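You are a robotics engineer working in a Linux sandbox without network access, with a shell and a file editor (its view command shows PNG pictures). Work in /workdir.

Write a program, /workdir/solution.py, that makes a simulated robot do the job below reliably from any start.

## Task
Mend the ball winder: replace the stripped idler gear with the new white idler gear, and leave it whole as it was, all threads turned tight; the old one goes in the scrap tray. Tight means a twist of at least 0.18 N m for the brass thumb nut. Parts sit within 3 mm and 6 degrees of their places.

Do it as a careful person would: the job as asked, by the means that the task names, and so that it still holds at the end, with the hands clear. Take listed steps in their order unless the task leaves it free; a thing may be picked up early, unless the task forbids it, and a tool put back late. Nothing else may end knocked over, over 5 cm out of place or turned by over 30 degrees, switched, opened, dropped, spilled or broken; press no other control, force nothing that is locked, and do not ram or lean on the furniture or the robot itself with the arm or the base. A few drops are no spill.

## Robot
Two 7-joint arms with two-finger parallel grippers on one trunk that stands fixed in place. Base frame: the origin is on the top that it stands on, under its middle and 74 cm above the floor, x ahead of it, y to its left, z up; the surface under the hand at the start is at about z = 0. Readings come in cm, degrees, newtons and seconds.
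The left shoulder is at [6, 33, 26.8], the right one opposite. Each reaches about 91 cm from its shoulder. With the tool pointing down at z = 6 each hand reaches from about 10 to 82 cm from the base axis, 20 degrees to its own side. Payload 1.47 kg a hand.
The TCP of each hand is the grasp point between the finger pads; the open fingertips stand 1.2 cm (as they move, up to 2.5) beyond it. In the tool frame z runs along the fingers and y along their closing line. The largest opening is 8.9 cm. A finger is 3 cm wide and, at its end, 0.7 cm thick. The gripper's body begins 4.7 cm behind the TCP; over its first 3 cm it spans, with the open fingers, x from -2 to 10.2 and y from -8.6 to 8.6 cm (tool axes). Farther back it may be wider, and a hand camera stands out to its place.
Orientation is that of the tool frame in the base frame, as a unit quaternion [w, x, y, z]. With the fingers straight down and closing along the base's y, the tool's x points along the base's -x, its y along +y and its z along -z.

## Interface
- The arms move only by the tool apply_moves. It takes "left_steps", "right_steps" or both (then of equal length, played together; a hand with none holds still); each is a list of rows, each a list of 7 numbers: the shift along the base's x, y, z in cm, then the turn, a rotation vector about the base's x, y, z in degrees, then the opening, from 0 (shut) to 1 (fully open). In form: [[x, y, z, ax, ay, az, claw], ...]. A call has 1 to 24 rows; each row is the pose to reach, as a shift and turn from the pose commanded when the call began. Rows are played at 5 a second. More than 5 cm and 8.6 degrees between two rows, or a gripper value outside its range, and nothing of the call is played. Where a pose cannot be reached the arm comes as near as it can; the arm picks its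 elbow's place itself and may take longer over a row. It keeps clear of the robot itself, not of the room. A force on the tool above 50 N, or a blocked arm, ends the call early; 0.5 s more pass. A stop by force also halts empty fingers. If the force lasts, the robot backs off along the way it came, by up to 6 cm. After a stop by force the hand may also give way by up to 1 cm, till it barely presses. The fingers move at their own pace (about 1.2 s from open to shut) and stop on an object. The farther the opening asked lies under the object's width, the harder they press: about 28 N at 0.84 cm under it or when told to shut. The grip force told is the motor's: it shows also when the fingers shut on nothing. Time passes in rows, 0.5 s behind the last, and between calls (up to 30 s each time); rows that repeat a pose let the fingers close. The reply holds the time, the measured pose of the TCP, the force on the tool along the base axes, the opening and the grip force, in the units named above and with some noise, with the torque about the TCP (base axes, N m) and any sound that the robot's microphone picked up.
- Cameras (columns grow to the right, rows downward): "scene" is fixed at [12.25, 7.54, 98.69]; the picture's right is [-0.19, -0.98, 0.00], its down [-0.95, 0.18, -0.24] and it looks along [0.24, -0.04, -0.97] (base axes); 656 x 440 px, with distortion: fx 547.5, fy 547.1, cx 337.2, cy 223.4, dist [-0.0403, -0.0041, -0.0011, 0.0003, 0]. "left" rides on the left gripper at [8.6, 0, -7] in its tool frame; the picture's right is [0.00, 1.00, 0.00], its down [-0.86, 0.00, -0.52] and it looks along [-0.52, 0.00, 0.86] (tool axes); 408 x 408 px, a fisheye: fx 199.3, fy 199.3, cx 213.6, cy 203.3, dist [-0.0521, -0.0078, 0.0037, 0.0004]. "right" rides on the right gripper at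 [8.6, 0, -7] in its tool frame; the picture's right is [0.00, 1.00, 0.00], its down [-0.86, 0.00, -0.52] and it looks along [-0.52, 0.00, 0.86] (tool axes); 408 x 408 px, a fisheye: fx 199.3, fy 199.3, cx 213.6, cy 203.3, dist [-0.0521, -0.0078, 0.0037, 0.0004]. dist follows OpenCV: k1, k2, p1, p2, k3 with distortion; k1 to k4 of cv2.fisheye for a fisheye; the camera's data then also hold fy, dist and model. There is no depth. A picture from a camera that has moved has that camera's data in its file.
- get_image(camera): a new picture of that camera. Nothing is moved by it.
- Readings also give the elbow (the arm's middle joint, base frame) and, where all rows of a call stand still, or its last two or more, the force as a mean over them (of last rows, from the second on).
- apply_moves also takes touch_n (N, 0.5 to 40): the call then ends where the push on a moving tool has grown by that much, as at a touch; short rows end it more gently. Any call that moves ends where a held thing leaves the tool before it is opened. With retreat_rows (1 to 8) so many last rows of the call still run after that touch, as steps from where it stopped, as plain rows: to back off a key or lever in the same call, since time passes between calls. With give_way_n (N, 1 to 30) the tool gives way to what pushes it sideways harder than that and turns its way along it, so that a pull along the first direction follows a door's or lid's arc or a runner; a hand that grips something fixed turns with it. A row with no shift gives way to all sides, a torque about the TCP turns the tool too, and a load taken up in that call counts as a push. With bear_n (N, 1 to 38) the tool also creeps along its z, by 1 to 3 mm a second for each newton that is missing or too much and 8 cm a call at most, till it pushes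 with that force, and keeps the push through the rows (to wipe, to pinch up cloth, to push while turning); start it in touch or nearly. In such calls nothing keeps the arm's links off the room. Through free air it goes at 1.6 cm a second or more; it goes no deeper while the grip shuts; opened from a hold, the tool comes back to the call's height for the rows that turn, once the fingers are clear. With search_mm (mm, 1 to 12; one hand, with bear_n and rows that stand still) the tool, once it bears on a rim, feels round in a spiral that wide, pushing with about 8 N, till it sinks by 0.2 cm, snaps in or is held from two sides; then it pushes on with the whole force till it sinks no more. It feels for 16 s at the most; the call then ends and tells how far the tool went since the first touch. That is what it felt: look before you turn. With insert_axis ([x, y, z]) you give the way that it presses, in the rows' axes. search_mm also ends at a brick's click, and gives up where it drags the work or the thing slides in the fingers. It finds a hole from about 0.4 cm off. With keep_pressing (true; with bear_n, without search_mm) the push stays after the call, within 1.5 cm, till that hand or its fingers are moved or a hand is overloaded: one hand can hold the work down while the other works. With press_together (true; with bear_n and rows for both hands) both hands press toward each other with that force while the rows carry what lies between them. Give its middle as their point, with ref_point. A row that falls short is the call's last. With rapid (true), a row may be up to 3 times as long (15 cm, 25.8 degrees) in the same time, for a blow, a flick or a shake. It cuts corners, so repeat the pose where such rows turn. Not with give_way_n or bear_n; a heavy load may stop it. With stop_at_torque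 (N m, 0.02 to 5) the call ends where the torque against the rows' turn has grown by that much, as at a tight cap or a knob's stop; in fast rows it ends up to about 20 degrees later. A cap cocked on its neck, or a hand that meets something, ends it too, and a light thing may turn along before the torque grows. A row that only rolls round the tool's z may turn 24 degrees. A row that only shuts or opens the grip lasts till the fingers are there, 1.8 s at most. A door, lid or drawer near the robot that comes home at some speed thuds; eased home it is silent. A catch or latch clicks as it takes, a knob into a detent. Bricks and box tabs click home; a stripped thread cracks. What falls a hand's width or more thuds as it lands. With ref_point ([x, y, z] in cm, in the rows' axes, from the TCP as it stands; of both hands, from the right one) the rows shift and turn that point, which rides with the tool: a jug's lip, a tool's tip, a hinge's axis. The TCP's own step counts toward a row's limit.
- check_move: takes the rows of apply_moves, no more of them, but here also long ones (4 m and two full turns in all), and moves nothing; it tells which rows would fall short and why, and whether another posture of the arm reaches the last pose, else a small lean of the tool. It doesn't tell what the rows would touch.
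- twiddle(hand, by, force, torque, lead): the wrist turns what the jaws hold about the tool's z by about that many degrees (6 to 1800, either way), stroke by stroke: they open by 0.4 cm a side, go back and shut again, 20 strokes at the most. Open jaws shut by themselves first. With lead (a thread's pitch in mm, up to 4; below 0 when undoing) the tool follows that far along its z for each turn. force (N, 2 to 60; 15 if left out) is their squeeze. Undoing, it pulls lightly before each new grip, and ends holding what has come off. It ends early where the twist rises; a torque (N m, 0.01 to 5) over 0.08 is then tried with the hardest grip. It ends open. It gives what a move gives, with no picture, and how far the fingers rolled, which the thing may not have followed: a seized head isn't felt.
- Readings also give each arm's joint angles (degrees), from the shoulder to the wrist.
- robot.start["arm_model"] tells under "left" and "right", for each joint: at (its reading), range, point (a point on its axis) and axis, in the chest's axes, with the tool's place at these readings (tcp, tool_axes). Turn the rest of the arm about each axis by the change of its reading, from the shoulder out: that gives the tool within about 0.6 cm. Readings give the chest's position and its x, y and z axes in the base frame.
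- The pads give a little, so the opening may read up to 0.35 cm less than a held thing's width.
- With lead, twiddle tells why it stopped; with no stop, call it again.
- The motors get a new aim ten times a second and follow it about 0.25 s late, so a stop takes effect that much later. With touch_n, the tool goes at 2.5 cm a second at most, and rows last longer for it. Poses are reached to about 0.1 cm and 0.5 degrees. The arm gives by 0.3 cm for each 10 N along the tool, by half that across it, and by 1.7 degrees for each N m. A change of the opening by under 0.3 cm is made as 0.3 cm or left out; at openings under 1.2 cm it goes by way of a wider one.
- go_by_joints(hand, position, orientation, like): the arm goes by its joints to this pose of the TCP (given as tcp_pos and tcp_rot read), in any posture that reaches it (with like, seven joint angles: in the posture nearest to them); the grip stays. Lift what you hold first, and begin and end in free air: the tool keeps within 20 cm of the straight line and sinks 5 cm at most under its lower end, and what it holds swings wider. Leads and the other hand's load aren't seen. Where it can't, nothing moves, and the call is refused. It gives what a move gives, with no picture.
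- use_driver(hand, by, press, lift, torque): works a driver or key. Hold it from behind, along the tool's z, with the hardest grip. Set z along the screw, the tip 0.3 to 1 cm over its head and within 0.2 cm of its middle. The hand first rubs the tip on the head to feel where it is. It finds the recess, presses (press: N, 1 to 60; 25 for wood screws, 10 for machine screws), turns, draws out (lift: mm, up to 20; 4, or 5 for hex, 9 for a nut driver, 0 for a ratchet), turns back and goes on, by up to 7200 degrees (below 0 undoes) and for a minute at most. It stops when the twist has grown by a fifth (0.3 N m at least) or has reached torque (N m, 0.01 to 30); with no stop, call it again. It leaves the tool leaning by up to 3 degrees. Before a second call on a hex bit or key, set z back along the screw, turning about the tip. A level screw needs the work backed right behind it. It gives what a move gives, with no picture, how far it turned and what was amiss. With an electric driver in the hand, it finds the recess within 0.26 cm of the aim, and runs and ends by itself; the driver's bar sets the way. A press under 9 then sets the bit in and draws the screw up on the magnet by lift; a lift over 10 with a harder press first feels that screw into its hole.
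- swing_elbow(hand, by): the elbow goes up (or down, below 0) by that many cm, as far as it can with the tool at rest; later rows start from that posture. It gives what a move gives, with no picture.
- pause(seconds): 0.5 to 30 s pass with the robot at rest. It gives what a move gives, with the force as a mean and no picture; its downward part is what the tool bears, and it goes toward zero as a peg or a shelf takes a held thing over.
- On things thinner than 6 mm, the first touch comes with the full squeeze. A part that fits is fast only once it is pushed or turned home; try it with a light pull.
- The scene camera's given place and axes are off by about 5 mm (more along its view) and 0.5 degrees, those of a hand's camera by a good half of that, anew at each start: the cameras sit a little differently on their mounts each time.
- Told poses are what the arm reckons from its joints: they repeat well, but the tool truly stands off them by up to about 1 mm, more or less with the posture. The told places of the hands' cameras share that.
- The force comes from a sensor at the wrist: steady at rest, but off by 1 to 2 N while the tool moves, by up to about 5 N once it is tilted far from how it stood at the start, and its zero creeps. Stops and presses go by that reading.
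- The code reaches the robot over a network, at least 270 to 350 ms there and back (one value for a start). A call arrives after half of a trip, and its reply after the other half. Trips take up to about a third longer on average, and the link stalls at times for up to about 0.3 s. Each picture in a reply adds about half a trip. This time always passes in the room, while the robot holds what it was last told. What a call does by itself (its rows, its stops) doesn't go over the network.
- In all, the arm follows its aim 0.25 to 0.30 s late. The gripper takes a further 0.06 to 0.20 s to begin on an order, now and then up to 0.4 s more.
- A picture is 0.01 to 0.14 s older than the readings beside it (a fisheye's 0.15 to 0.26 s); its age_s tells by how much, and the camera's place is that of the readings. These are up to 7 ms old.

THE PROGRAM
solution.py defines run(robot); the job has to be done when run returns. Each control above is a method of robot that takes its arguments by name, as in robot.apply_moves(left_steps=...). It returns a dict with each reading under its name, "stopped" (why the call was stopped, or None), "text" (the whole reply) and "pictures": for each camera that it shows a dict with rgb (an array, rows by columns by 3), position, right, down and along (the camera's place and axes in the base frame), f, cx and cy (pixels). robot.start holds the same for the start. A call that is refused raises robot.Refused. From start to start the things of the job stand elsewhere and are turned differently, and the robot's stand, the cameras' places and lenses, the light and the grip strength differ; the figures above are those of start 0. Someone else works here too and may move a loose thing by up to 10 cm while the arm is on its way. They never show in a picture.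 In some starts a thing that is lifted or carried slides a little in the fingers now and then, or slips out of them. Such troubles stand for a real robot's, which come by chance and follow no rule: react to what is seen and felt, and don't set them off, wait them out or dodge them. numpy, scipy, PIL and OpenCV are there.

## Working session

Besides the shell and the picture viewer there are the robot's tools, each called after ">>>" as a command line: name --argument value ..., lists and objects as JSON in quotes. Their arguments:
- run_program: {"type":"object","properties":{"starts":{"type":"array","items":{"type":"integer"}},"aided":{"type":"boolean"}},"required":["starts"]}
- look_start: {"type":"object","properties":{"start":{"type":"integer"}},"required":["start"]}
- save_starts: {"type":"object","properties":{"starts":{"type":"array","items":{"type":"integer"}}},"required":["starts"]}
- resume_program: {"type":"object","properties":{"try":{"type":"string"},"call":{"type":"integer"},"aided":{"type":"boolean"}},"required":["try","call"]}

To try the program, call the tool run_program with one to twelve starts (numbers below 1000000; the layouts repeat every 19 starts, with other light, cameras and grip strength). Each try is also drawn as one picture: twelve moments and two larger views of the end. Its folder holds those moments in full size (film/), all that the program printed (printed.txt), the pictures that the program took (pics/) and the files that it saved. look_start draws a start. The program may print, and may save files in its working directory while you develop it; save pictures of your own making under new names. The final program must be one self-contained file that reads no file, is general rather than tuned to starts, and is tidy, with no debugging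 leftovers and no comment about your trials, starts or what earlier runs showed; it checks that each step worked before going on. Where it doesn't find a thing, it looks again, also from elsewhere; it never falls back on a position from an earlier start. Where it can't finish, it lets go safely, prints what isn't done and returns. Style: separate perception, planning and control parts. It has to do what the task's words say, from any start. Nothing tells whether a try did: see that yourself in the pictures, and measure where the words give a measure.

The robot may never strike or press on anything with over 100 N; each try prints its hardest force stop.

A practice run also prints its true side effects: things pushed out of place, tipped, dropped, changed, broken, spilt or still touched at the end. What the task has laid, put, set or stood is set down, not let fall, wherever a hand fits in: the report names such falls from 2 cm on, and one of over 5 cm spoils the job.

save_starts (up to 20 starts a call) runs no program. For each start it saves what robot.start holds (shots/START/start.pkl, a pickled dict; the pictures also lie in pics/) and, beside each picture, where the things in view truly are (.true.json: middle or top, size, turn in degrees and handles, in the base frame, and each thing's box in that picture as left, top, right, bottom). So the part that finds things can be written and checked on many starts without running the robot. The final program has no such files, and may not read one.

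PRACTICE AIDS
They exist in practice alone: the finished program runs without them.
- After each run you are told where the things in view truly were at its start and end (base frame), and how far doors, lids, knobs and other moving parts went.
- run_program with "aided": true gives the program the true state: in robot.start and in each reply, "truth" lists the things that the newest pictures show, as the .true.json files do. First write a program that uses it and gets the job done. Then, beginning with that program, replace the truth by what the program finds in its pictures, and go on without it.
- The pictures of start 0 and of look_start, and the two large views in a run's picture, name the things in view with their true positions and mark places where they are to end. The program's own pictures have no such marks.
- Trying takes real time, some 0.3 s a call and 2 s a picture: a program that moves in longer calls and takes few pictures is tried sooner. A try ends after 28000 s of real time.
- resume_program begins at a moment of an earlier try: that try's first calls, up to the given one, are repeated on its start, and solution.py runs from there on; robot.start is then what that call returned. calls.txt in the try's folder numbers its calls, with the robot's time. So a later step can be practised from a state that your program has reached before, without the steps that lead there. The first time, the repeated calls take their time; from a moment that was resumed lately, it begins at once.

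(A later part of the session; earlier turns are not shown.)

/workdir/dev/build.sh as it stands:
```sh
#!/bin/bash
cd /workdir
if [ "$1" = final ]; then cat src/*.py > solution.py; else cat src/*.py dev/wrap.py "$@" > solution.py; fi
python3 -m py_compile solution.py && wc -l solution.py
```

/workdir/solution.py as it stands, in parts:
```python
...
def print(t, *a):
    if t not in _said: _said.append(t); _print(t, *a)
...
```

```bash
cd /workdir; dev/build.sh final; cat src/10_shapes.py src/32_fallen.py src/50_plan.py; python3 - <<'E'
import ast,re,collections
src=open('/workdir/solution.py').read()
t=ast.parse(src)
defs=set()
for n in ast.walk(t):
    if isinstance(n,(ast.FunctionDef,ast.ClassDef)): defs.add(n.name)
    if isinstance(n,ast.Name) and isinstance(n.ctx,ast.Store): defs.add(n.id)
    if isinstance(n,ast.alias): defs.add((n.asname or n.name))
    if isinstance(n,ast.Attribute) and isinstance(n.ctx,ast.Store): defs.add(n.attr)
for d in sorted(defs):
    if len(re.findall(r'\b'+d+r'\b',src))<2: print('unused',d)
for f in ast.walk(t):
    if isinstance(f,ast.FunctionDef):
        loads={n.id for n in ast.walk(f) if isinstance(n,ast.Name) and isinstance(n.ctx,ast.Load)}
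        st={n.id for n in ast.walk(f) if isinstance(n,ast.Name) and isinstance(n.ctx,ast.Store)}|{a.arg for a in f.args.args}
        u=st-loads-{'_','self'}
        if u: print(f.name,u)
E
grep -n -i -E "open\(|pickle|truth|debug|trial|start [0-9]" solution.py
```

```text
2261 solution.py
# ----------------------------------------------------------------------------
# Shapes of the parts
# ----------------------------------------------------------------------------

@dataclass(frozen=True)
class Round:
    """An upright cylinder or cone stump; rims names the ends (0 and 1) that show an edge."""
    z0: float
    z1: float
    r0: float
    r1: float = 0.0
    x: float = 0.0
    y: float = 0.0
    bore: float = 0.0
    rims: tuple = (0, 1)
    colour: str = ""
    opaque: bool = True

    def radius(self, z):
        return self.r0 + ((self.r1 or self.r0) - self.r0) * (z - self.z0) / (self.z1 - self.z0)

    def holds(self, points, margin):
        z = points[..., 2]
        off = np.hypot(points[..., 0] - self.x, points[..., 1] - self.y)
        return (z > self.z0 - margin) & (z < self.z1 + margin) & (off < self.radius(z) + margin)

    def box(self):
        r = max(self.r0, self.r1)
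        return np.array([[self.x - r, self.y - r, self.z0], [self.x + r, self.y + r, self.z1]])

    @functools.cache
    def corners(self):
        return np.concatenate([circle(self.x, self.y, z, self.radius(z), 0.6)[0] for z in (self.z0, self.z1)])

    def edges(self, eye, spacing):
        """Points and tangents of the rims and of the outline seen from eye."""
        ends = [(self.z0, self.z1)[end] for end in self.rims]
        parts = [circle(self.x, self.y, z, self.radius(z), spacing) for z in ends]
        if self.bore:
            end = self.z1 if eye[2] > self.z0 else self.z0
            parts.append(circle(self.x, self.y, end, self.bore, spacing / 2))
        offset = eye[:2] - (self.x, self.y)
        reach = self.radius(eye[2]) / max(norm(offset), 1e-6)
        if abs(reach) < 1:
            for side in (-1, 1):
                angle = math.atan2(offset[1], offset[0]) + side * math.acos(reach)
                ends = [(self.x + self.radius(z) * math.cos(angle),
                         self.y + self.radius(z) * math.sin(angle), z) for z in (self.z0, self.z1)]
                parts.append(line(*ends, spacing))
        return parts


@dataclass(frozen=True)
class Block:
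    """A box along its own axes; holes are (x, y, radius) through it."""
    x0: float
    x1: float
    y0: float
    y1: float
    z0: float
    z1: float
    holes: tuple = ()
    colour: str = ""
    opaque: bool = True

    def holds(self, points, margin):
        low, high = self.box()
        return np.all((points > low - margin) & (points < high + margin), axis=-1)

    def box(self):
        return np.array([[self.x0, self.y0, self.z0], [self.x1, self.y1, self.z1]])

    @functools.cache
    def corners(self):
        low, high = self.box()
        return np.array(list(itertools.product(np.linspace(low[0], high[0], 7), *self.box().T[1:])))

    def edges(self, eye, spacing):
        corners = [(self.x0, self.y0), (self.x1, self.y0), (self.x1, self.y1), (self.x0, self.y1)]
        parts = []
        for a, b in zip(corners, corners[1:] + corners[:1]):
            parts += [line((*a, z), (*b, z), 2 * spacing) for z in (self.z0, self.z1)]
        top = self.z1 if eye[2] > self.z0 else self.z0
        return parts + [circle(x, y, top, r, spacing / 2) for x, y, r in self.holes]


def circle(x, y, z, radius, spacing):
    count = max(10, round(2 * math.pi * radius / spacing))
    angles = np.arange(count) * 2 * math.pi / count
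    cos, sin, zero = np.cos(angles), np.sin(angles), np.zeros(count)
    return np.c_[x + radius * cos, y + radius * sin, z + zero], np.c_[-sin, cos, zero]


def line(a, b, spacing):
    a, b = np.array(a, float), np.array(b, float)
    count = max(1, round(norm(b - a) / spacing))
    along = (np.arange(count)[:, None] + 0.5) / count
    return a + along * (b - a), np.tile(unit(b - a), (count, 1))


@functools.lru_cache(maxsize=256)
def fill(solid, spacing):
    """Points all through a solid."""
    axes = [np.linspace(low, high, 2 + int((high - low) / spacing)) for low, high in solid.box().T]
    points = np.stack(np.meshgrid(*axes), axis=-1).reshape(-1, 3)
    return points[solid.holds(points, 0.12)]


@dataclass(frozen=True, eq=False)
class Body:
    """Solids at a pose."""
    solids: tuple
    pose: Pose

    def holds(self, points, margin):
        local = self.pose.inverse()(points)
        return np.any([solid.holds(local, margin) for solid in self.solids], axis=0)

    def edges(self, eye, spacing):
        local = self.pose.inverse()(eye)
        parts = [part for solid in self.solids for part in solid.edges(local, spacing)]
        points, tangents = (np.concatenate(column) for column in zip(*parts))
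        return self.pose(points), tangents @ self.pose.R.T

    def cloud(self, spacing=0.4):
        return self.pose(np.concatenate([fill(solid, spacing) for solid in self.solids]))

    def corners(self):
        return self.pose(np.concatenate([solid.corners() for solid in self.solids]))

    def at(self, pose):
        return Body(self.solids, pose)


# ----------------------------------------------------------------------------
# Perception: things that have fallen and may lie any way up
# ----------------------------------------------------------------------------

class ColourVolume:
    """How much each spot round a centre shows a colour that no other thing accounts for."""

    def __init__(self, colour, views, others, centre, radius, cell):
        self.colour, self.cell = colour, cell
        self.corner = at_height(centre, 0) - (radius, radius, 0)
        shape = (round(2 * radius / cell), round(2 * radius / cell), round(11 / cell))
        points = self.corner + cell * np.indices(shape).reshape(3, -1).T
        alike = [Body((solid,), body.pose) for body in others for solid in body.solids
                 if solid.colour == colour or {solid.colour, colour} <= PALE]
        total, weight = np.zeros(len(points)), np.zeros(len(points))
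        self.pictures = []
        for view in views:
            telling = 1 - view.mask([*alike, view.hand])
            shown = shade(view.image, view.board_colour, colour)
            self.pictures.append((view, (telling * (shown - 0.4)).astype(np.float32)))
            pixels = view.project(points)
            seen = view.sees(points, others) * sample(telling, pixels)
            total += seen * sample(shown, pixels)
            weight += seen
        self.values = ((total + 0.1) / (weight + 0.5)).reshape(shape)

    def overlap(self, body):
        """How much more colour than lack of it lies within the body's outline."""
        return sum(float(np.vdot(view.mask([body], 0), picture)) for view, picture in self.pictures[-3:])

    def at(self, points):
        return map_coordinates(self.values, np.moveaxis(points - self.corner, -1, 0) / self.cell, order=1)

    def peaks(self, size):
        """The middles of the patches of about that size, with how clearly each stands out."""
        blur = size / 4 / self.cell
        response = gaussian_filter(self.values, blur) - 0.7 * gaussian_filter(self.values, (3 * blur, 3 * blur, blur))
        tops = np.argwhere((response == maximum_filter(response, round(6 * blur))) & (response > 0.18))
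        inside = (tops[:, :2] > 0).all(axis=1) & (tops + 1 < response.shape).all(axis=1)
        return [(self.corner + self.cell * top, response[tuple(top)]) for top in tops[inside]]


def attitudes(thing):
    """Rotations spread over the ways in which the thing may have come to lie."""
    if thing.solids is COVER:
        return [thing.pose.upright(turn).R @ rotation([0, pitch, 0]) @ rotation([roll, 0, 0])
                for turn in span(40, 8) for pitch in span(10, 10) for roll in span(90, 30)]
    found = []
    for tilt in range(0, 181, 30):
        count = max(1, round(12 * math.sin(math.radians(tilt))))
        found += [about_z(360 * k / count) @ rotation([0, tilt, 0]) @ about_z(spin)
                  for k in range(count) for spin in range(0, thing.period or 1, 24)]
    return found


def drift_into(volume, body, centre, starts):
    """Lets the body wander from each attitude into the colour near a centre, once turning and once not."""
    random = np.random.default_rng(0)
    cloud = body.cloud()
    middle = cloud.mean(axis=0)
    cloud = cloud[random.permutation(len(cloud))[:120]] - middle
    lever = np.linalg.norm(cloud, axis=1).max()
    turns, agility = np.concatenate([starts, starts]), np.repeat([0, 15 / lever], len(starts))[:, None]
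    places, scores = np.tile(centre, (len(turns), 1)), np.full(len(turns), -1.0)
    for step in np.geomspace(0.2 * lever, 0.02 * lever, 70):
        new_places = places + random.normal(0, step, places.shape)
        new_turns = rotation(random.normal(0, step, places.shape) * agility) @ turns
        new_scores = volume.at(new_places[:, None] + cloud @ new_turns.transpose(0, 2, 1)).mean(axis=1)
        better = new_scores > scores
        places[better], turns[better], scores[better] = new_places[better], new_turns[better], new_scores[better]
    return [Pose(place - turn @ middle, turn) for place, turn in zip(places, turns)]


def likely_poses(thing, volume, centre, count=40):
    """The poses near a centre, each unlike the others, in which the thing's outline covers its colour best."""
    body = coloured(thing.shape, thing.colour)
    poses = drift_into(volume, body, centre, attitudes(thing))
    axes, alike = [0, 2] if thing.period else [2], 0.9 / np.ptp(body.cloud(), axis=0).max()
    chosen = []
    for pose in sorted(poses, key=lambda pose: -volume.overlap(body.at(pose))):
        if len(chosen) < count and all(np.abs(pose.R - other.R)[:, axes].max() > alike for other in chosen):
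            chosen.append(pose)
    return chosen


def fit_fallen(part, poses, views, others, floor):
    """Fits the part's edges from each of the poses and gives the pose that the pictures bear out best."""
    waist = Pose(part.waist * UP)

    def refined(pose, *rounds):
        spread = [0.5, 0.5, 0.5, 15, 15, 15 if part.period else 0]
        for reaches in rounds:
            pose = fit_edges([part.shape.at(pose)], views, others, spread, pose.R, reaches=reaches)
        return pose

    def squared(pose):
        """The fit with the part flat on its foot, its side or its head, whichever is nearest."""
        axis, tilt = pose.R[:, 2], math.radians(90 * round(pose.tilt / 90))
        turn = shortest_turn(axis, math.sin(tilt) * unit(at_height(axis, 0)) + math.cos(tilt) * UP)
        pose = Pose(pose(waist.p), turn @ pose.R) @ waist.inverse()
        pose = align([part.shape.at(pose)], views, others, [span(0.8, 0.2)] * 2 + [span(0.4, 0.2)] + [[0]] * 3)
        return fit_edges([part.shape.at(pose)], views, others, [0.5, 0.5, 0.5, 0, 0, 15])

    def worth(pose):
        body = part.shape.at(pose)
        share, count = edge_match([body], views, others)
        corners = body.corners()
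        sunk = np.max(floor(corners) - corners[:, 2])
        colour = colour_match([body], views, others)
        return max(share - 0.4, 0.1 * share) * count * (0.3 + colour) * ramp(sunk, 0.8, 0.2)

    rough = [refined(pose, (6, 4, 3)) for pose in poses]
    best = sorted((refined(pose, (6, 4, 3)) for pose in rough[:3] + sorted(rough[3:], key=worth)[-6:]), key=worth)[-5:]
    if not part.period:
        best += [pose @ waist @ Pose(R=rotation([180, 0, 0])) @ waist.inverse() for pose in best[-2:]]
    flat = [squared(pose) for pose in best[3:] if abs(wrap(pose.tilt, 90)) < 20]
    return max(flat + [refined(pose, (4, 3, 2), (2, 2, 1.5)) for pose in best], key=worth)


# ----------------------------------------------------------------------------
# Planning: the hand and the room it needs
# ----------------------------------------------------------------------------

GRIPPER_BODY = Block(-2, 10.2, -8.6, 8.6, -9, -4.7)
WRIST = (Round(-30, -9, 5.5), Round(-30, -21, 6, x=-7.6))
LEANS = np.arange(-40, 61, 5)
LONGEST_DROP = 0.7
HEAD_OVER = 105.0  # the tilt beyond which a part laid on its side may tip onto its head


@dataclass
class Grasp:
    """Where the tool closes, on what width and from what opening. A plain one serves for fitting the part."""
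    tool: Pose
    width: float
    gap: float
    plain: bool = True


@functools.cache
def hand_cloud(opening, spacing=0.9):
    """Points all through the hand, in the tool frame."""
    fingers = [fill(solid, spacing) for solid in hand_solids(opening)[1:]]
    return np.concatenate([*fingers, fill(GRIPPER_BODY, 0.9), *(fill(solid, 1.5) for solid in WRIST)])


@functools.cache
def hand_corners(opening):
    return Body((*hand_solids(opening)[1:], GRIPPER_BODY, *WRIST), Pose()).corners()


class Terrain:
    """The height of the given points over each spot of the table, widened by a margin."""
    CELL = 0.25
    CORNER = np.array([-20.0, -110.0])
    SHAPE = (480, 880)

    def __init__(self, clouds, margin):
        heights = np.full(self.SHAPE, -99.0, np.float32)
        for cloud in clouds:
            np.maximum.at(heights, self.cells(cloud), cloud[:, 2])
        size = 2 * round(margin / self.CELL) + 1
        self.heights = cv2.dilate(heights, cv2.getStructuringElement(cv2.MORPH_ELLIPSE, (size, size)))

    def cells(self, points):
        index = np.round((points[:, :2] - self.CORNER) / self.CELL).astype(int)
        return tuple(np.clip(index, 0, np.array(self.SHAPE) - 1).T)

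    def bare(self, points):
        """Which of the points have nothing over or under them."""
        return self.heights[self.cells(points)] < -90

    def clearance(self, points):
        """How far the points stay above it."""
        return float(np.min(points[:, 2] - self.heights[self.cells(points)]))


def between(start, end, turn, share):
    """A pose on the straight way from start to end, on which the tool turns so far about the vertical."""
    rest = rotation_vector(about_z(-turn) @ end.R @ start.R.T)
    return Pose(start.p + share * (end.p - start.p), about_z(share * turn) @ rotation(share * rest) @ start.R)


def swept(points, shift):
    return np.concatenate([points + share * shift for share in np.linspace(0, 1, 12)])


def swept_angle(start, end, turn):
    return math.hypot(turn, norm(rotation_vector(about_z(-turn) @ end.R @ start.R.T)))


def effort(start, end):
    return norm(end.p - start.p) + 0.1 * abs(wrap(end.facing - start.facing))


def alike(a, b, distance=1.5, angle=20):
    """Whether two poses lie close together, seen from above."""
    return norm((a.p - b.p)[:2]) < distance and norm(rotation_vector(a.R @ b.R.T)) < angle


@dataclass
class Pinch:
    """A line along which the jaws can close, and the points at which each may meet the part."""
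    line: np.ndarray
    contacts: np.ndarray
    cost: float = 0.0

    @property
    def middle(self):
        return self.contacts.mean(axis=(0, 1))

    @property
    def across(self):
        return np.diff(self.contacts.mean(axis=1), axis=0)[0]

    @property
    def width(self):
        return round(abs(float(self.across @ self.line)), 1)

    def bites(self, tool, shifts):
        """How far inside the edges of the pads the contacts lie, for each shift of the tool along its axes."""
        x, _, z = np.moveaxis(tool.inverse()(self.contacts) - shifts[:, None, None], -1, 0)
        return np.minimum(1.5 - np.abs(x), fingertip(self.width) - z).max(axis=2).min(axis=1)


def outer_pinch(points, line, cost):
    """The pinch on the outermost of the points, between which the part may yet turn."""
    along = points @ line
    sides = along < along.min() + 0.05, along > along.max() - 0.05
    return Pinch(line, np.array([[points[side].mean(axis=0)] for side in sides]), cost)


def pinches(part):
    """The ways in which the jaws can close on a part as it lies."""
    pose = part.pose
    band = np.linspace(*part.band, 5)[:, None] * pose.R[:, 2]

    def square(middle, line):
        return Pinch(line, np.array([middle + band + side * part.width / 2 * line for side in (-1, 1)]))

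    if part.solids is COVER:
        sections = [pose([(x, y, z) for y in (-2.7, 2.7) for z in (0, 1.55)]) for x in span(6, 2)]
        return [*(square(pose([x, 0, 0]), pose.R[:, 1]) for x in span(6, 2)),
                *(outer_pinch(section, pose.R @ rotation([roll, 0, 0])[:, 1], 20)
                  for section in sections for roll in (-24, -16, -8, 8, 16, 24))]
    level = [about_z(turn)[:, 0] for turn in range(0, 180, 15)]
    if 15 < pose.tilt < 165:
        lines = [rotation(pose.R[:, 2] * turn) @ unit(np.cross(UP, pose.R[:, 2])) for turn in span(20, 20)]
    else:
        lines = [pose.R @ line for line in level]
    found = [square(pose.p, line) for line in lines]
    if part.solids is CRANK:
        ends = pose([[(1.58, 0, z) for z in (1.6, 1.9, 2.2)], [(-4.37, y, 2.07) for y in (-0.3, 0, 0.3)]])
        found += [Pinch(pose.R @ about_z(turn)[:, 0], ends, 10) for turn in span(10, 10)]
    lines = level + [pose.R[:, 2]] * (60 < pose.tilt < 120)
    outer = [outer_pinch(part.body.corners(), line, 200) for line in lines]
    return found + [pinch for pinch in outer if pinch.width > 0.85 * norm(pinch.across)]


def stances(part, grip, width, shifts):
    """The leans of the tool with which it may bring a held part down to a floor.

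    Gives the leans, and their costs and the tool's heights for each shift of the tool against the part.
    A part that cannot be stood up is best laid on its side, from where the next grip can stand it up.
    """
    axis = grip.R[:, 2]
    leans = np.r_[np.clip(math.degrees(math.atan2(axis[0], -axis[2])), LEANS[0], LEANS[-1]), LEANS]
    ups = np.c_[np.sin(np.radians(leans)), np.zeros(len(leans)), -np.cos(np.radians(leans))]
    tilts = np.degrees(np.arccos(np.clip(ups @ axis, -1, 1)))
    depths = shifts @ ups.T - (np.r_[part.shape.at(grip).corners(), [grip.p]] @ ups.T).min(axis=0)
    drops = np.maximum(0.1 - (hand_corners(width) @ ups.T).min(axis=0) - depths, 0)
    lying = 100 + np.abs(tilts - 90) + 5 * np.maximum(tilts - HEAD_OVER, 0)
    costs = np.where(tilts < part.steady, tilts, lying) + 20 * drops + 0.2 * np.abs(leans)
    return leans, np.where(drops < LONGEST_DROP, costs, np.inf), depths + drops


unused __call__
unused __matmul__
1766:        for trial in range(4):
1781:            if self.feel_to(grasp.tool, pace=0.5, force=4.0) and (self.sees_between_fingers(part) or trial > 1):
```

```bash
cd /workdir; sed -i 's/for trial in range(4)/for retry in range(4)/; s/or trial > 1/or retry > 1/' src/65_hand.py; dev/build.sh final; cp solution.py tmp/final_v1.py; tail -5 solution.py
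```

```text
2261 solution.py
        hand.rest()


def run(robot):
    Repair(robot).run()
```

>>> run_program --starts '[88,89,90,91,92,93,94,95,96,97,98,99]'

```text
start 88: the program ran to its end; ended at 1185 s after 556 calls; force stops 0; side effects: none; picture: runs/040_start88/film.png
truly, at the start (base frame, cm): drive gear middle [35.5, -23.8, 4.2], turned -90.0 degrees; cone pinion middle [35.5, -32.2, 4.2], turned -90.0 degrees; white idler gear middle [33.1, -45.5, 2.0], turned 71.0 degrees; gear cover middle [35.5, -28.0, 4.6], turned -90.0 degrees; brass thumb nut middle [35.5, -17.8, 6.2], turned -90.0 degrees; brass thumb nut middle [35.5, -38.2, 6.2], turned -90.0 degrees; winder crank middle [34.1, -23.8, 8.1], turned -90.0 degrees; winding cone middle [35.5, -32.2, 10.1], turned -90.0 degrees; stripped idler gear middle [35.5, -29.0, 3.7], turned -90.0 degrees; scrap tray top [44.5, -58.0, 1.3], turned -90.0 degrees; scrap tray middle [44.5, -58.0, 1.9], turned -90.0 degrees; ball winder base middle [35.5, -28.0, 4.0], turned -90.0 degrees; brown project board middle [38.5, -28.0, 0.5], turned -90.0 degrees; winder leaflet middle [68.1, -28.9, 13.3], turned -89.0 degrees
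truly, at the end (base frame, cm): drive gear middle [35.4, -23.7, 4.2], turned -90.0 degrees; cone pinion middle [35.4, -32.1, 4.2], turned -90.0 degrees; white idler gear middle [33.1, -45.5, 2.0], turned 71.0 degrees; gear cover middle [44.7, -28.1, 1.7], turned -88.0 degrees; brass thumb nut middle [31.5, -7.8, 1.7], turned 51.0 degrees; brass thumb nut middle [40.4, -43.9, 1.7], turned 78.0 degrees; winder crank middle [40.2, -11.0, 3.3], turned -90.0 degrees; winding cone middle [25.6, -14.0, 5.3], turned -90.0 degrees; stripped idler gear middle [35.4, -28.9, 3.7], turned -90.0 degrees; scrap tray top [44.5, -58.0, 1.3], turned -90.0 degrees; scrap tray middle [44.5, -58.0, 1.9], turned -90.0 degrees; yellow jumper middle [36.2, 33.6, 2.8], its own corners (two of the hem, then the upper outer ends) [[45.9, 32.3, 1.0], [27.7, 24.6, 0.8], [31.6, 32.0, 0.8], [35.7, 39.0, 0.9]], the middle of its top edge [37.7, 26.8, 0.6], 20% lying open; canvas basket middle [36.0, 33.4, 3.5], turned -90.0 degrees; ball winder base middle [35.4, -27.9, 4.0], turned -90.0 degrees; brown project board middle [38.5, -28.0, 0.5], turned -90.0 degrees
While taking off the cover: the cover slipped out of the fingers
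While taking off the cover: the fingers cannot get at the cover where it lay
While taking off the cover: the fingers do not get round the cover
While taking off the cover: the fingers do not get round the cover
While taking off the cover: the fingers do not get round the cover
While taking off the cover: the fingers do not get round the cover
While taking off the cover: the fingers do not get round the cover
While taking off the cover: the fingers do not get round the cover
While taking off the cover: the fingers do not get round the cover
While taking off the cover: the fingers do not get round the cover
While taking off the cover: the fingers do not get round the cover
While taking off the cover: the fingers do not get round the cover
Not done: taking off the cover; scrapping the stripped gear; fitting the white gear; fitting the cover; fitting the nut by the crank; fitting the nut by the cone; fitting the crank; fitting the cone; checking the scrap tray

start 89: the program ran to its end; ended at 1150 s after 537 calls; force stops 0; side effects: none; picture: runs/040_start89/film.png
truly, at the start (base frame, cm): drive gear middle [35.5, -18.8, 4.2], turned -90.0 degrees; cone pinion middle [35.5, -27.2, 4.2], turned -90.0 degrees; white idler gear middle [44.0, -32.2, 2.0], turned 31.0 degrees; gear cover middle [35.5, -23.0, 4.6], turned -90.0 degrees; brass thumb nut middle [35.5, -12.8, 6.2], turned -90.0 degrees; brass thumb nut middle [35.5, -33.2, 6.2], turned -90.0 degrees; winder crank middle [34.1, -18.8, 8.1], turned -90.0 degrees; winding cone middle [35.5, -27.2, 10.1], turned -90.0 degrees; stripped idler gear middle [35.5, -24.0, 3.7], turned -90.0 degrees; scrap tray top [44.5, -53.0, 1.3], turned -90.0 degrees; scrap tray middle [44.5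, -53.0, 1.9], turned -90.0 degrees; ball winder base middle [35.5, -23.0, 4.0], turned -90.0 degrees; winder leaflet middle [68.1, -18.6, 13.3], turned -90.0 degrees; brown project board middle [38.5, -23.0, 0.5], turned -90.0 degrees
truly, at the end (base frame, cm): drive gear middle [35.5, -18.7, 4.2], turned -90.0 degrees; cone pinion middle [35.5, -27.1, 4.2], turned -90.0 degrees; white idler gear middle [35.5, -23.9, 3.7], turned 105.0 degrees; gear cover middle [35.5, -22.8, 4.6], turned -90.0 degrees; brass thumb nut middle [35.5, -12.7, 6.2], turned 108.0 degrees; brass thumb nut middle [35.5, -33.1, 6.2], turned -45.0 degrees; winder crank middle [34.1, -18.7, 8.1], turned -89.0 degrees; winding cone middle [35.5, -27.1, 10.1], turned -90.0 degrees; stripped idler gear middle [44.5, -53.3, 2.4], turned -90.0 degrees; scrap tray top [44.5, -53.0, 1.3], turned -90.0 degrees; yellow jumper middle [36.2, 38.6, 2.8], its own corners (two of the hem, then the upper outer ends) [[45.9, 37.3, 1.0], [27.7, 29.6, 0.8], [31.6, 37.0, 0.8], [35.7, 44.0, 0.9]], the middle of its top edge [37.7, 31.8, 0.6], 20% lying open; scrap tray middle [44.5, -53.0, 1.9], turned -90.0 degrees; canvas basket middle [36.0, 38.4, 3.5], turned -90.0 degrees; ball winder base middle [35.5, -22.9, 4.0], turned -90.0 degrees
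While taking off the nut by the cone: the nut by the cone slipped out of the fingers
The winder is mended.

start 90: the program ran to its end; ended at 1294 s after 612 calls; force stops 0; side effects: none; picture: runs/040_start90/film.png
truly, at the start (base frame, cm): drive gear middle [35.5, -23.8, 4.2], turned -90.0 degrees; cone pinion middle [35.5, -32.2, 4.2], turned -90.0 degrees; white idler gear middle [44.3, -25.9, 2.0], turned 136.0 degrees; gear cover middle [35.5, -28.0, 4.6], turned -90.0 degrees; brass thumb nut middle [35.5, -17.8, 6.2], turned -90.0 degrees; brass thumb nut middle [35.5, -38.2, 6.2], turned -90.0 degrees; winder crank middle [34.1, -23.8, 8.1], turned -90.0 degrees; winding cone middle [35.5, -32.2, 10.1], turned -90.0 degrees; stripped idler gear middle [35.5, -29.0, 3.7], turned -90.0 degrees; scrap tray top [44.5, -58.0, 1.3], turned -90.0 degrees; scrap tray middle [44.5, -58.0, 1.9], turned -90.0 degrees; ball winder base middle [35.5, -28.0, 4.0], turned -90.0 degrees; brown project board middle [38.5, -28.0, 0.5], turned -90.0 degrees; winder leaflet middle [67.8, -21.1, 13.3], turned -91.0 degrees
truly, at the end (base frame, cm): drive gear middle [35.5, -23.8, 4.2], turned -90.0 degrees; cone pinion middle [35.5, -32.2, 4.2], turned -90.0 degrees; white idler gear middle [35.4, -29.0, 3.7], turned 135.0 degrees; gear cover middle [35.5, -28.0, 4.6], turned -90.0 degrees; brass thumb nut middle [35.4, -17.8, 6.2], turned 121.0 degrees; brass thumb nut middle [35.5, -38.2, 6.2], turned 57.0 degrees; winder crank middle [34.1, -23.8, 8.1], turned -90.0 degrees; winding cone middle [35.5, -32.2, 10.1], turned -90.0 degrees; stripped idler gear middle [44.5, -58.1, 2.4], turned -90.0 degrees; scrap tray top [44.5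, -58.0, 1.3], turned -90.0 degrees; scrap tray middle [44.5, -58.0, 1.9], turned -90.0 degrees; yellow jumper middle [36.2, 33.6, 2.8], its own corners (two of the hem, then the upper outer ends) [[45.9, 32.3, 1.0], [27.7, 24.6, 0.8], [31.6, 32.0, 0.8], [35.7, 39.0, 0.9]], the middle of its top edge [37.7, 26.8, 0.6], 20% lying open; canvas basket middle [36.0, 33.4, 3.5], turned -90.0 degrees; ball winder base middle [35.5, -28.0, 4.0], turned -90.0 degrees; brown project board middle [38.5, -28.0, 0.5], turned -90.0 degrees
While taking off the nut by the cone: the nut by the cone slipped out of the fingers
While taking off the nut by the cone: the nut by the cone slipped out of the fingers
The winder is mended.

start 91: the program ran to its end; ended at 1062 s after 519 calls; force stops 0; side effects: none; picture: runs/040_start91/film.png
truly, at the start (base frame, cm): drive gear middle [35.5, -28.8, 4.2], turned -90.0 degrees; cone pinion middle [35.5, -37.2, 4.2], turned -90.0 degrees; white idler gear middle [42.2, -50.2, 2.0], turned -11.0 degrees; gear cover middle [35.5, -33.0, 4.6], turned -90.0 degrees; brass thumb nut middle [35.5, -22.8, 6.2], turned -90.0 degrees; brass thumb nut middle [35.5, -43.2, 6.2], turned -90.0 degrees; winder crank middle [34.1, -28.8, 8.1], turned -90.0 degrees; winding cone middle [35.5, -37.2, 10.1], turned -90.0 degrees; stripped idler gear middle [35.5, -34.0, 3.7], turned -90.0 degrees; scrap tray top [37.1, -59.2, 1.3], turned 170.0 degrees; scrap tray middle [37.1, -59.2, 1.9], turned 170.0 degrees; ball winder base middle [35.5, -33.0, 4.0], turned -90.0 degrees; brown project board middle [38.5, -33.0, 0.5], turned -90.0 degrees; winder leaflet middle [67.5, -33.0, 13.3], turned -90.0 degrees; canvas basket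 middle [36.0, 28.4, 3.5], turned -90.0 degrees; yellow jumper middle [36.2, 28.6, 2.8], its own corners (two of the hem, then the upper outer ends) [[45.9, 27.3, 1.0], [27.7, 19.6, 0.8], [31.6, 27.0, 0.8], [35.7, 34.1, 0.9]], the middle of its top edge [37.7, 21.8, 0.6], 20% lying open
truly, at the end (base frame, cm): drive gear middle [35.3, -28.8, 4.2], turned -90.0 degrees; cone pinion middle [35.4, -37.2, 4.2], turned -90.0 degrees; white idler gear middle [35.3, -34.0, 3.7], turned -11.0 degrees; gear cover middle [35.3, -33.0, 4.6], turned -90.0 degrees; brass thumb nut middle [35.3, -22.8, 6.2], turned 95.0 degrees; brass thumb nut middle [35.4, -43.2, 6.2], turned 85.0 degrees; winder crank middle [33.9, -28.8, 8.1], turned -91.0 degrees; winding cone middle [35.4, -37.2, 10.1], turned -90.0 degrees; stripped idler gear middle [37.0, -59.4, 2.4], turned -90.0 degrees; scrap tray top [37.1, -59.2, 1.3], turned 170.0 degrees; scrap tray middle [37.1, -59.2, 1.9], turned 170.0 degrees; ball winder base middle [35.3, -33.0, 4.0], turned -90.0 degrees; yellow jumper middle [36.2, 28.6, 2.8], its own corners (two of the hem, then the upper outer ends) [[45.9, 27.3, 1.0], [27.7, 19.6, 0.8], [31.6, 27.0, 0.8], [35.7, 34.1, 0.9]], the middle of its top edge [37.7, 21.8, 0.6], 20% lying open; brown project board middle [38.5, -33.0, 0.5], turned -90.0 degrees; canvas basket middle [36.0, 28.4, 3.5], turned -90.0 degrees
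While fitting the crank: the crank slipped out of the fingers
The winder is mended.

start 92: the program ran to its end; ended at 922 s after 463 calls; force stops 0; side effects: none; picture: runs/040_start92/film.png
truly, at the start (base frame, cm): drive gear middle [35.5, 16.2, 4.2], turned -90.0 degrees; cone pinion middle [35.5, 7.8, 4.2], turned -90.0 degrees; white idler gear middle [42.2, -4.5, 2.0], turned -36.0 degrees; gear cover middle [35.5, 12.0, 4.6], turned -90.0 degrees; brass thumb nut middle [35.5, 22.2, 6.2], turned -90.0 degrees; brass thumb nut middle [35.5, 1.8, 6.2], turned -90.0 degrees; winder crank middle [34.1, 16.2, 8.1], turned -90.0 degrees; winding cone middle [35.5, 7.8, 10.1], turned -90.0 degrees; stripped idler gear middle [35.5, 11.0, 3.7], turned -90.0 degrees; scrap tray top [44.5, -18.0, 1.3], turned -90.0 degrees; scrap tray middle [44.5, -18.0, 1.9], turned -90.0 degrees; ball winder base middle [35.5, 12.0, 4.0], turned -90.0 degrees; brown project board middle [38.5, 12.0, 0.5], turned -90.0 degrees; winder leaflet middle [67.9, 13.9, 13.3], turned -90.0 degrees
truly, at the end (base frame, cm): drive gear middle [35.6, 16.2, 4.2], turned -89.0 degrees; cone pinion middle [35.7, 7.8, 4.2], turned -89.0 degrees; white idler gear middle [35.7, 11.0, 3.7], turned -36.0 degrees; gear cover middle [35.6, 12.0, 4.6], turned -89.0 degrees; brass thumb nut middle [35.5, 22.2, 6.2], turned 90.0 degrees; brass thumb nut middle [35.8, 1.8, 6.2], turned 59.0 degrees; winder crank middle [34.2, 16.2, 8.1], turned -89.0 degrees; winding cone middle [35.7, 7.8, 10.1], turned -89.0 degrees; stripped idler gear middle [44.6, -18.0, 2.4], turned -90.0 degrees; scrap tray top [44.5, -18.0, 1.3], turned -90.0 degrees; yellow jumper middle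 [36.2, 73.6, 2.8], its own corners (two of the hem, then the upper outer ends) [[45.9, 72.3, 1.0], [27.7, 64.6, 0.8], [31.6, 72.0, 0.8], [35.7, 79.0, 0.9]], the middle of its top edge [37.7, 66.8, 0.6], 20% lying open; canvas basket middle [36.0, 73.4, 3.5], turned -90.0 degrees
The winder is mended.

start 93: the program ran to its end; ended at 925 s after 467 calls; force stops 0; side effects: none; picture: runs/040_start93/film.png
truly, at the start (base frame, cm): drive gear middle [35.5, 16.2, 4.2], turned -90.0 degrees; cone pinion middle [35.5, 7.8, 4.2], turned -90.0 degrees; white idler gear middle [43.7, -8.6, 2.0], turned -96.0 degrees; gear cover middle [35.5, 12.0, 4.6], turned -90.0 degrees; brass thumb nut middle [35.5, 22.2, 6.2], turned -90.0 degrees; brass thumb nut middle [35.5, 1.8, 6.2], turned -90.0 degrees; winder crank middle [34.1, 16.2, 8.1], turned -90.0 degrees; winding cone middle [35.5, 7.8, 10.1], turned -90.0 degrees; stripped idler gear middle [35.5, 11.0, 3.7], turned -90.0 degrees; scrap tray top [44.5, -18.0, 1.3], turned -90.0 degrees; scrap tray middle [44.5, -18.0, 1.9], turned -90.0 degrees; ball winder base middle [35.5, 12.0, 4.0], turned -90.0 degrees; brown project board middle [38.5, 12.0, 0.5], turned -90.0 degrees; winder leaflet middle [67.5, 12.0, 13.3], turned -90.0 degrees
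truly, at the end (base frame, cm): drive gear middle [35.4, 16.2, 4.2], turned -90.0 degrees; cone pinion middle [35.4, 7.8, 4.2], turned -90.0 degrees; white idler gear middle [35.4, 11.0, 3.7], turned -94.0 degrees; gear cover middle [35.3, 12.1, 4.6], turned -90.0 degrees; brass thumb nut middle [35.5, 22.2, 6.2], turned 72.0 degrees; brass thumb nut middle [35.4, 1.8, 6.2], turned 72.0 degrees; winder crank middle [34.0, 16.3, 8.1], turned -93.0 degrees; winding cone middle [35.4, 7.8, 10.1], turned -89.0 degrees; stripped idler gear middle [44.5, -17.7, 2.4], turned -90.0 degrees; scrap tray top [44.5, -18.0, 1.3], turned -90.0 degrees; yellow jumper middle [36.2, 73.6, 2.8], its own corners (two of the hem, then the upper outer ends) [[45.9, 72.3, 1.0], [27.7, 64.6, 0.8], [31.6, 72.0, 0.8], [35.7, 79.0, 0.9]], the middle of its top edge [37.7, 66.8, 0.6], 20% lying open; canvas basket middle [36.0, 73.4, 3.5], turned -90.0 degrees
The winder is mended.

start 94: the program ran to its end; ended at 1020 s after 494 calls; force stops 0; side effects: none; picture: runs/040_start94/film.png
truly, at the start (base frame, cm): drive gear middle [30.5, 11.2, 4.2], turned -90.0 degrees; cone pinion middle [30.5, 2.8, 4.2], turned -90.0 degrees; white idler gear middle [39.3, 0.6, 2.0], turned 171.0 degrees; gear cover middle [30.5, 7.0, 4.6], turned -90.0 degrees; brass thumb nut middle [30.5, 17.2, 6.2], turned -90.0 degrees; brass thumb nut middle [30.5, -3.2, 6.2], turned -90.0 degrees; winder crank middle [29.1, 11.2, 8.1], turned -90.0 degrees; winding cone middle [30.5, 2.8, 10.1], turned -90.0 degrees; stripped idler gear middle [30.5, 6.0, 3.7], turned -90.0 degrees; scrap tray top [29.9, -19.4, 1.3], turned 165.0 degrees; ball winder base middle [30.5, 7.0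, 4.0], turned -90.0 degrees; brown project board middle [33.5, 7.0, 0.5], turned -90.0 degrees; winder leaflet middle [62.8, 8.1, 13.3], turned -90.0 degrees; scrap tray middle [29.9, -19.4, 1.9], turned 165.0 degrees
truly, at the end (base frame, cm): drive gear middle [30.5, 11.3, 4.2], turned -90.0 degrees; cone pinion middle [30.6, 2.9, 4.2], turned -90.0 degrees; gear cover middle [30.6, 7.2, 4.6], turned -90.0 degrees; brass thumb nut middle [30.5, 17.3, 6.2], turned -109.0 degrees; brass thumb nut middle [30.6, -3.1, 6.2], turned 78.0 degrees; winder crank middle [29.1, 11.3, 8.1], turned -90.0 degrees; winding cone middle [30.6, 2.9, 10.1], turned -90.0 degrees; stripped idler gear middle [30.0, -19.1, 2.4], turned -83.0 degrees; scrap tray top [29.9, -19.4, 1.3], turned 165.0 degrees; yellow jumper middle [31.2, 68.6, 2.8], its own corners (two of the hem, then the upper outer ends) [[40.9, 67.3, 1.0], [22.7, 59.6, 0.8], [26.6, 67.0, 0.8], [30.7, 74.0, 0.9]], the middle of its top edge [32.7, 61.8, 0.6], 20% lying open; canvas basket middle [31.0, 68.4, 3.5], turned -90.0 degrees
While fitting the nut by the crank: the nut by the crank slipped out of the fingers
The winder is mended.

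start 95: the program ran to its end; ended at 1057 s after 531 calls; force stops 0; side effects: none; picture: runs/040_start95/film.png
truly, at the start (base frame, cm): drive gear middle [35.5, 16.2, 4.2], turned -90.0 degrees; cone pinion middle [35.5, 7.8, 4.2], turned -90.0 degrees; white idler gear middle [39.5, -5.3, 2.0], turned -89.0 degrees; gear cover middle [35.5, 12.0, 4.6], turned -90.0 degrees; brass thumb nut middle [35.5, 22.2, 6.2], turned -90.0 degrees; brass thumb nut middle [35.5, 1.8, 6.2], turned -90.0 degrees; winder crank middle [34.1, 16.2, 8.1], turned -90.0 degrees; winding cone middle [35.5, 7.8, 10.1], turned -90.0 degrees; stripped idler gear middle [35.5, 11.0, 3.7], turned -90.0 degrees; scrap tray top [44.5, -18.0, 1.3], turned -90.0 degrees; scrap tray middle [44.5, -18.0, 1.9], turned -90.0 degrees; ball winder base middle [35.5, 12.0, 4.0], turned -90.0 degrees; brown project board middle [38.5, 12.0, 0.5], turned -90.0 degrees; winder leaflet middle [67.5, 12.0, 13.3], turned -90.0 degrees; yellow jumper middle [36.2, 73.6, 2.8], its own corners (two of the hem, then the upper outer ends) [[45.9, 72.3, 1.0], [27.7, 64.6, 0.8], [31.6, 72.0, 0.8], [35.7, 79.0, 0.9]], the middle of its top edge [37.7, 66.8, 0.6], 20% lying open; canvas basket middle [36.0, 73.4, 3.5], turned -90.0 degrees
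truly, at the end (base frame, cm): drive gear middle [35.5, 16.1, 4.2], turned -90.0 degrees; cone pinion middle [35.4, 7.7, 4.2], turned -90.0 degrees; white idler gear middle [35.5, 11.0, 3.7], turned -90.0 degrees; gear cover middle [35.4, 12.0, 4.6], turned -90.0 degrees; brass thumb nut middle [35.5, 22.1, 6.2], turned 161.0 degrees; brass thumb nut middle [35.5, 1.7, 6.2], turned 55.0 degrees; winder crank middle [34.1, 16.1, 8.1], turned -90.0 degrees; winding cone middle [35.5, 7.7, 10.1], turned -88.0 degrees; stripped idler gear middle [44.5, -18.0, 2.4], turned -90.0 degrees; scrap tray top [44.5, -18.0, 1.3], turned -90.0 degrees; yellow jumper middle [36.2, 73.6, 2.8], its own corners (two of the hem, then the upper outer ends) [[45.9, 72.3, 1.0], [27.7, 64.6, 0.8], [31.6, 72.0, 0.8], [35.7, 79.0, 0.9]], the middle of its top edge [37.7, 66.8, 0.6], 20% lying open; canvas basket middle [36.0, 73.4, 3.5], turned -90.0 degrees
While taking off the nut by the crank: the nut by the crank slipped out of the fingers
While fitting the cone: the cone slipped out of the fingers
The winder is mended.

start 96: the program ran to its end; ended at 914 s after 458 calls; force stops 0; side effects: none; picture: runs/040_start96/film.png
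truly, at the start (base frame, cm): drive gear middle [35.5, -23.8, 4.2], turned -90.0 degrees; cone pinion middle [35.5, -32.2, 4.2], turned -90.0 degrees; white idler gear middle [39.5, -48.2, 2.0], turned 156.0 degrees; gear cover middle [35.5, -28.0, 4.6], turned -90.0 degrees; brass thumb nut middle [35.5, -17.8, 6.2], turned -90.0 degrees; brass thumb nut middle [35.5, -38.2, 6.2], turned -90.0 degrees; winder crank middle [34.1, -23.8, 8.1], turned -90.0 degrees; winding cone middle [35.5, -32.2, 10.1], turned -90.0 degrees; stripped idler gear middle [35.5, -29.0, 3.7], turned -90.0 degrees; scrap tray top [44.5, -58.0, 1.3], turned -90.0 degrees; scrap tray middle [44.5, -58.0, 1.9], turned -90.0 degrees; ball winder base middle [35.5, -28.0, 4.0], turned -90.0 degrees; brown project board middle [38.5, -28.0, 0.5], turned -90.0 degrees; winder leaflet middle [67.5, -28.0, 13.3], turned -90.0 degrees
truly, at the end (base frame, cm): drive gear middle [35.3, -23.8, 4.2], turned -90.0 degrees; cone pinion middle [35.3, -32.2, 4.2], turned -90.0 degrees; white idler gear middle [35.3, -28.9, 3.7], turned 156.0 degrees; gear cover middle [35.3, -27.9, 4.6], turned -90.0 degrees; brass thumb nut middle [35.3, -17.8, 6.2], turned 96.0 degrees; brass thumb nut middle [35.4, -38.2, 6.2], turned 83.0 degrees; winder crank middle [33.9, -23.8, 8.1], turned -89.0 degrees; winding cone middle [35.3, -32.2, 10.1], turned -90.0 degrees; stripped idler gear middle [44.5, -58.2, 2.4], turned -89.0 degrees; scrap tray top [44.5, -58.0, 1.3], turned -90.0 degrees; scrap tray middle [44.5, -58.0, 1.9], turned -90.0 degrees; yellow jumper middle [36.2, 33.6, 2.8], its own corners (two of the hem, then the upper outer ends) [[45.9, 32.3, 1.0], [27.7, 24.6, 0.8], [31.6, 32.0, 0.8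], [35.7, 39.1, 0.9]], the middle of its top edge [37.7, 26.8, 0.6], 20% lying open; canvas basket middle [36.0, 33.4, 3.5], turned -90.0 degrees; ball winder base middle [35.3, -28.0, 4.0], turned -90.0 degrees; brown project board middle [38.5, -28.0, 0.5], turned -90.0 degrees
The winder is mended.

start 97: the program ran to its end; ended at 944 s after 464 calls; force stops 0; side effects: none; picture: runs/040_start97/film.png
truly, at the start (base frame, cm): drive gear middle [35.5, 16.2, 4.2], turned -90.0 degrees; cone pinion middle [35.5, 7.8, 4.2], turned -90.0 degrees; white idler gear middle [36.9, -9.0, 2.0], turned 178.0 degrees; gear cover middle [35.5, 12.0, 4.6], turned -90.0 degrees; brass thumb nut middle [35.5, 22.2, 6.2], turned -90.0 degrees; brass thumb nut middle [35.5, 1.8, 6.2], turned -90.0 degrees; winder crank middle [34.1, 16.2, 8.1], turned -90.0 degrees; winding cone middle [35.5, 7.8, 10.1], turned -90.0 degrees; stripped idler gear middle [35.5, 11.0, 3.7], turned -90.0 degrees; scrap tray top [44.5, -18.0, 1.3], turned -90.0 degrees; winder leaflet middle [67.5, 12.0, 13.3], turned -90.0 degrees; scrap tray middle [44.5, -18.0, 1.9], turned -90.0 degrees; ball winder base middle [35.5, 12.0, 4.0], turned -90.0 degrees; brown project board middle [38.5, 12.0, 0.5], turned -90.0 degrees
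truly, at the end (base frame, cm): drive gear middle [35.3, 16.3, 4.2], turned -90.0 degrees; cone pinion middle [35.3, 7.9, 4.2], turned -90.0 degrees; white idler gear middle [35.3, 11.1, 3.7], turned 178.0 degrees; gear cover middle [35.3, 12.2, 4.6], turned -90.0 degrees; brass thumb nut middle [35.4, 22.3, 6.2], turned 72.0 degrees; brass thumb nut middle [35.3, 1.9, 6.2], turned 61.0 degrees; winder crank middle [33.9, 16.3, 8.1], turned -89.0 degrees; winding cone middle [35.3, 7.9, 10.1], turned -89.0 degrees; stripped idler gear middle [44.5, -17.7, 2.4], turned -90.0 degrees; scrap tray top [44.5, -18.0, 1.3], turned -90.0 degrees; yellow jumper middle [36.2, 73.6, 2.8], its own corners (two of the hem, then the upper outer ends) [[45.8, 72.3, 1.0], [27.7, 64.6, 0.8], [31.6, 72.0, 0.8], [35.7, 79.1, 0.9]], the middle of its top edge [37.6, 66.8, 0.6], 20% lying open; canvas basket middle [36.0, 73.4, 3.5], turned -90.0 degrees
The winder is mended.

start 98: the program ran to its end; ended at 491 s after 253 calls; force stops 0; side effects: none; picture: runs/040_start98/film.png
truly, at the start (base frame, cm): drive gear middle [35.5, -18.8, 4.2], turned -90.0 degrees; cone pinion middle [35.5, -27.2, 4.2], turned -90.0 degrees; white idler gear middle [45.3, -29.1, 2.0], turned 121.0 degrees; gear cover middle [35.5, -23.0, 4.6], turned -90.0 degrees; brass thumb nut middle [35.5, -12.8, 6.2], turned -90.0 degrees; brass thumb nut middle [35.5, -33.2, 6.2], turned -90.0 degrees; winder crank middle [34.1, -18.8, 8.1], turned -90.0 degrees; winding cone middle [35.5, -27.2, 10.1], turned -90.0 degrees; stripped idler gear middle [35.5, -24.0, 3.7], turned -90.0 degrees; scrap tray top [40.8, -46.0, 1.3], turned 176.0 degrees; ball winder base middle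 [35.5, -23.0, 4.0], turned -90.0 degrees; brown project board middle [38.5, -23.0, 0.5], turned -90.0 degrees; scrap tray middle [40.8, -46.0, 1.9], turned 176.0 degrees; winder leaflet middle [68.4, -25.4, 13.3], turned -90.0 degrees
truly, at the end (base frame, cm): drive gear middle [35.5, -18.7, 4.2], turned -90.0 degrees; cone pinion middle [35.5, -27.1, 4.2], turned -90.0 degrees; white idler gear middle [45.3, -29.1, 2.0], turned 121.0 degrees; gear cover middle [24.5, -19.9, 1.7], turned -90.0 degrees; brass thumb nut middle [37.6, -6.8, 1.7], turned 43.0 degrees; brass thumb nut middle [35.5, -38.8, 1.7], turned 65.0 degrees; winder crank middle [30.1, -4.0, 3.3], turned -90.0 degrees; winding cone middle [46.5, -15.1, 5.3], turned -90.0 degrees; stripped idler gear middle [43.5, -37.9, 2.0], turned -90.0 degrees; scrap tray top [40.8, -46.0, 1.3], turned 176.0 degrees; scrap tray middle [40.8, -46.0, 1.9], turned 176.0 degrees; yellow jumper middle [36.2, 38.6, 2.8], its own corners (two of the hem, then the upper outer ends) [[45.9, 37.3, 1.0], [27.7, 29.6, 0.8], [31.6, 37.0, 0.8], [35.7, 44.0, 0.9]], the middle of its top edge [37.7, 31.8, 0.6], 20% lying open; canvas basket middle [36.0, 38.4, 3.5], turned -90.0 degrees; ball winder base middle [35.5, -22.9, 4.0], turned -90.0 degrees
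While taking off the cone: the cone did not meet its place
While scrapping the stripped gear: there is no room for the stripped gear
While scrapping the stripped gear: there is no room for the stripped gear
While scrapping the stripped gear: there is no room for the stripped gear
While scrapping the stripped gear: there is no room for the stripped gear
While scrapping the stripped gear: there is no room for the stripped gear
While scrapping the stripped gear: there is no room for the stripped gear
While scrapping the stripped gear: there is no room for the stripped gear
While scrapping the stripped gear: there is no room for the stripped gear
While scrapping the stripped gear: there is no room for the stripped gear
While scrapping the stripped gear: there is no room for the stripped gear
While scrapping the stripped gear: there is no room for the stripped gear
While scrapping the stripped gear: there is no room for the stripped gear
Not done: scrapping the stripped gear; fitting the white gear; fitting the cover; fitting the nut by the crank; fitting the nut by the cone; fitting the crank; fitting the cone; checking the scrap tray

start 99: the program ran to its end; ended at 915 s after 458 calls; force stops 0; side effects: none; picture: runs/040_start99/film.png
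truly, at the start (base frame, cm): drive gear middle [35.5, -23.8, 4.2], turned -90.0 degrees; cone pinion middle [35.5, -32.2, 4.2], turned -90.0 degrees; white idler gear middle [42.4, -43.6, 2.0], turned -24.0 degrees; gear cover middle [35.5, -28.0, 4.6], turned -90.0 degrees; brass thumb nut middle [35.5, -17.8, 6.2], turned -90.0 degrees; brass thumb nut middle [35.5, -38.2, 6.2], turned -90.0 degrees; winder crank middle [34.1, -23.8, 8.1], turned -90.0 degrees; winding cone middle [35.5, -32.2, 10.1], turned -90.0 degrees; stripped idler gear middle [35.5, -29.0, 3.7], turned -90.0 degrees; scrap tray top [44.5, -58.0, 1.3], turned -90.0 degrees; scrap tray middle [44.5, -58.0, 1.9], turned -90.0 degrees; ball winder base middle [35.5, -28.0, 4.0], turned -90.0 degrees; brown project board middle [38.5, -28.0, 0.5], turned -90.0 degrees; winder leaflet middle [67.5, -28.0, 13.3], turned -90.0 degrees
truly, at the end (base frame, cm): drive gear middle [35.6, -23.9, 4.2], turned -90.0 degrees; cone pinion middle [35.6, -32.3, 4.2], turned -90.0 degrees; white idler gear middle [35.5, -29.1, 3.7], turned -25.0 degrees; gear cover middle [35.5, -28.0, 4.6], turned -90.0 degrees; brass thumb nut middle [35.6, -17.9, 6.2], turned 96.0 degrees; brass thumb nut middle [35.5, -38.3, 6.2], turned 69.0 degrees; winder crank middle [34.2, -23.9, 8.1], turned -90.0 degrees; winding cone middle [35.5, -32.3, 10.1], turned -90.0 degrees; stripped idler gear middle [44.6, -58.3, 2.4], turned -89.0 degrees; scrap tray top [44.5, -58.0, 1.3], turned -90.0 degrees; scrap tray middle [44.5, -58.0, 1.9], turned -90.0 degrees; yellow jumper middle [36.2, 33.6, 2.8], its own corners (two of the hem, then the upper outer ends) [[45.9, 32.3, 1.0], [27.7, 24.6, 0.8], [31.6, 32.0, 0.8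], [35.7, 39.0, 0.9]], the middle of its top edge [37.7, 26.8, 0.6], 20% lying open; canvas basket middle [36.0, 33.4, 3.5], turned -90.0 degrees; ball winder base middle [35.6, -28.1, 4.0], turned -90.0 degrees; brown project board middle [38.6, -28.1, 0.5], turned -90.0 degrees
The winder is mended.
```

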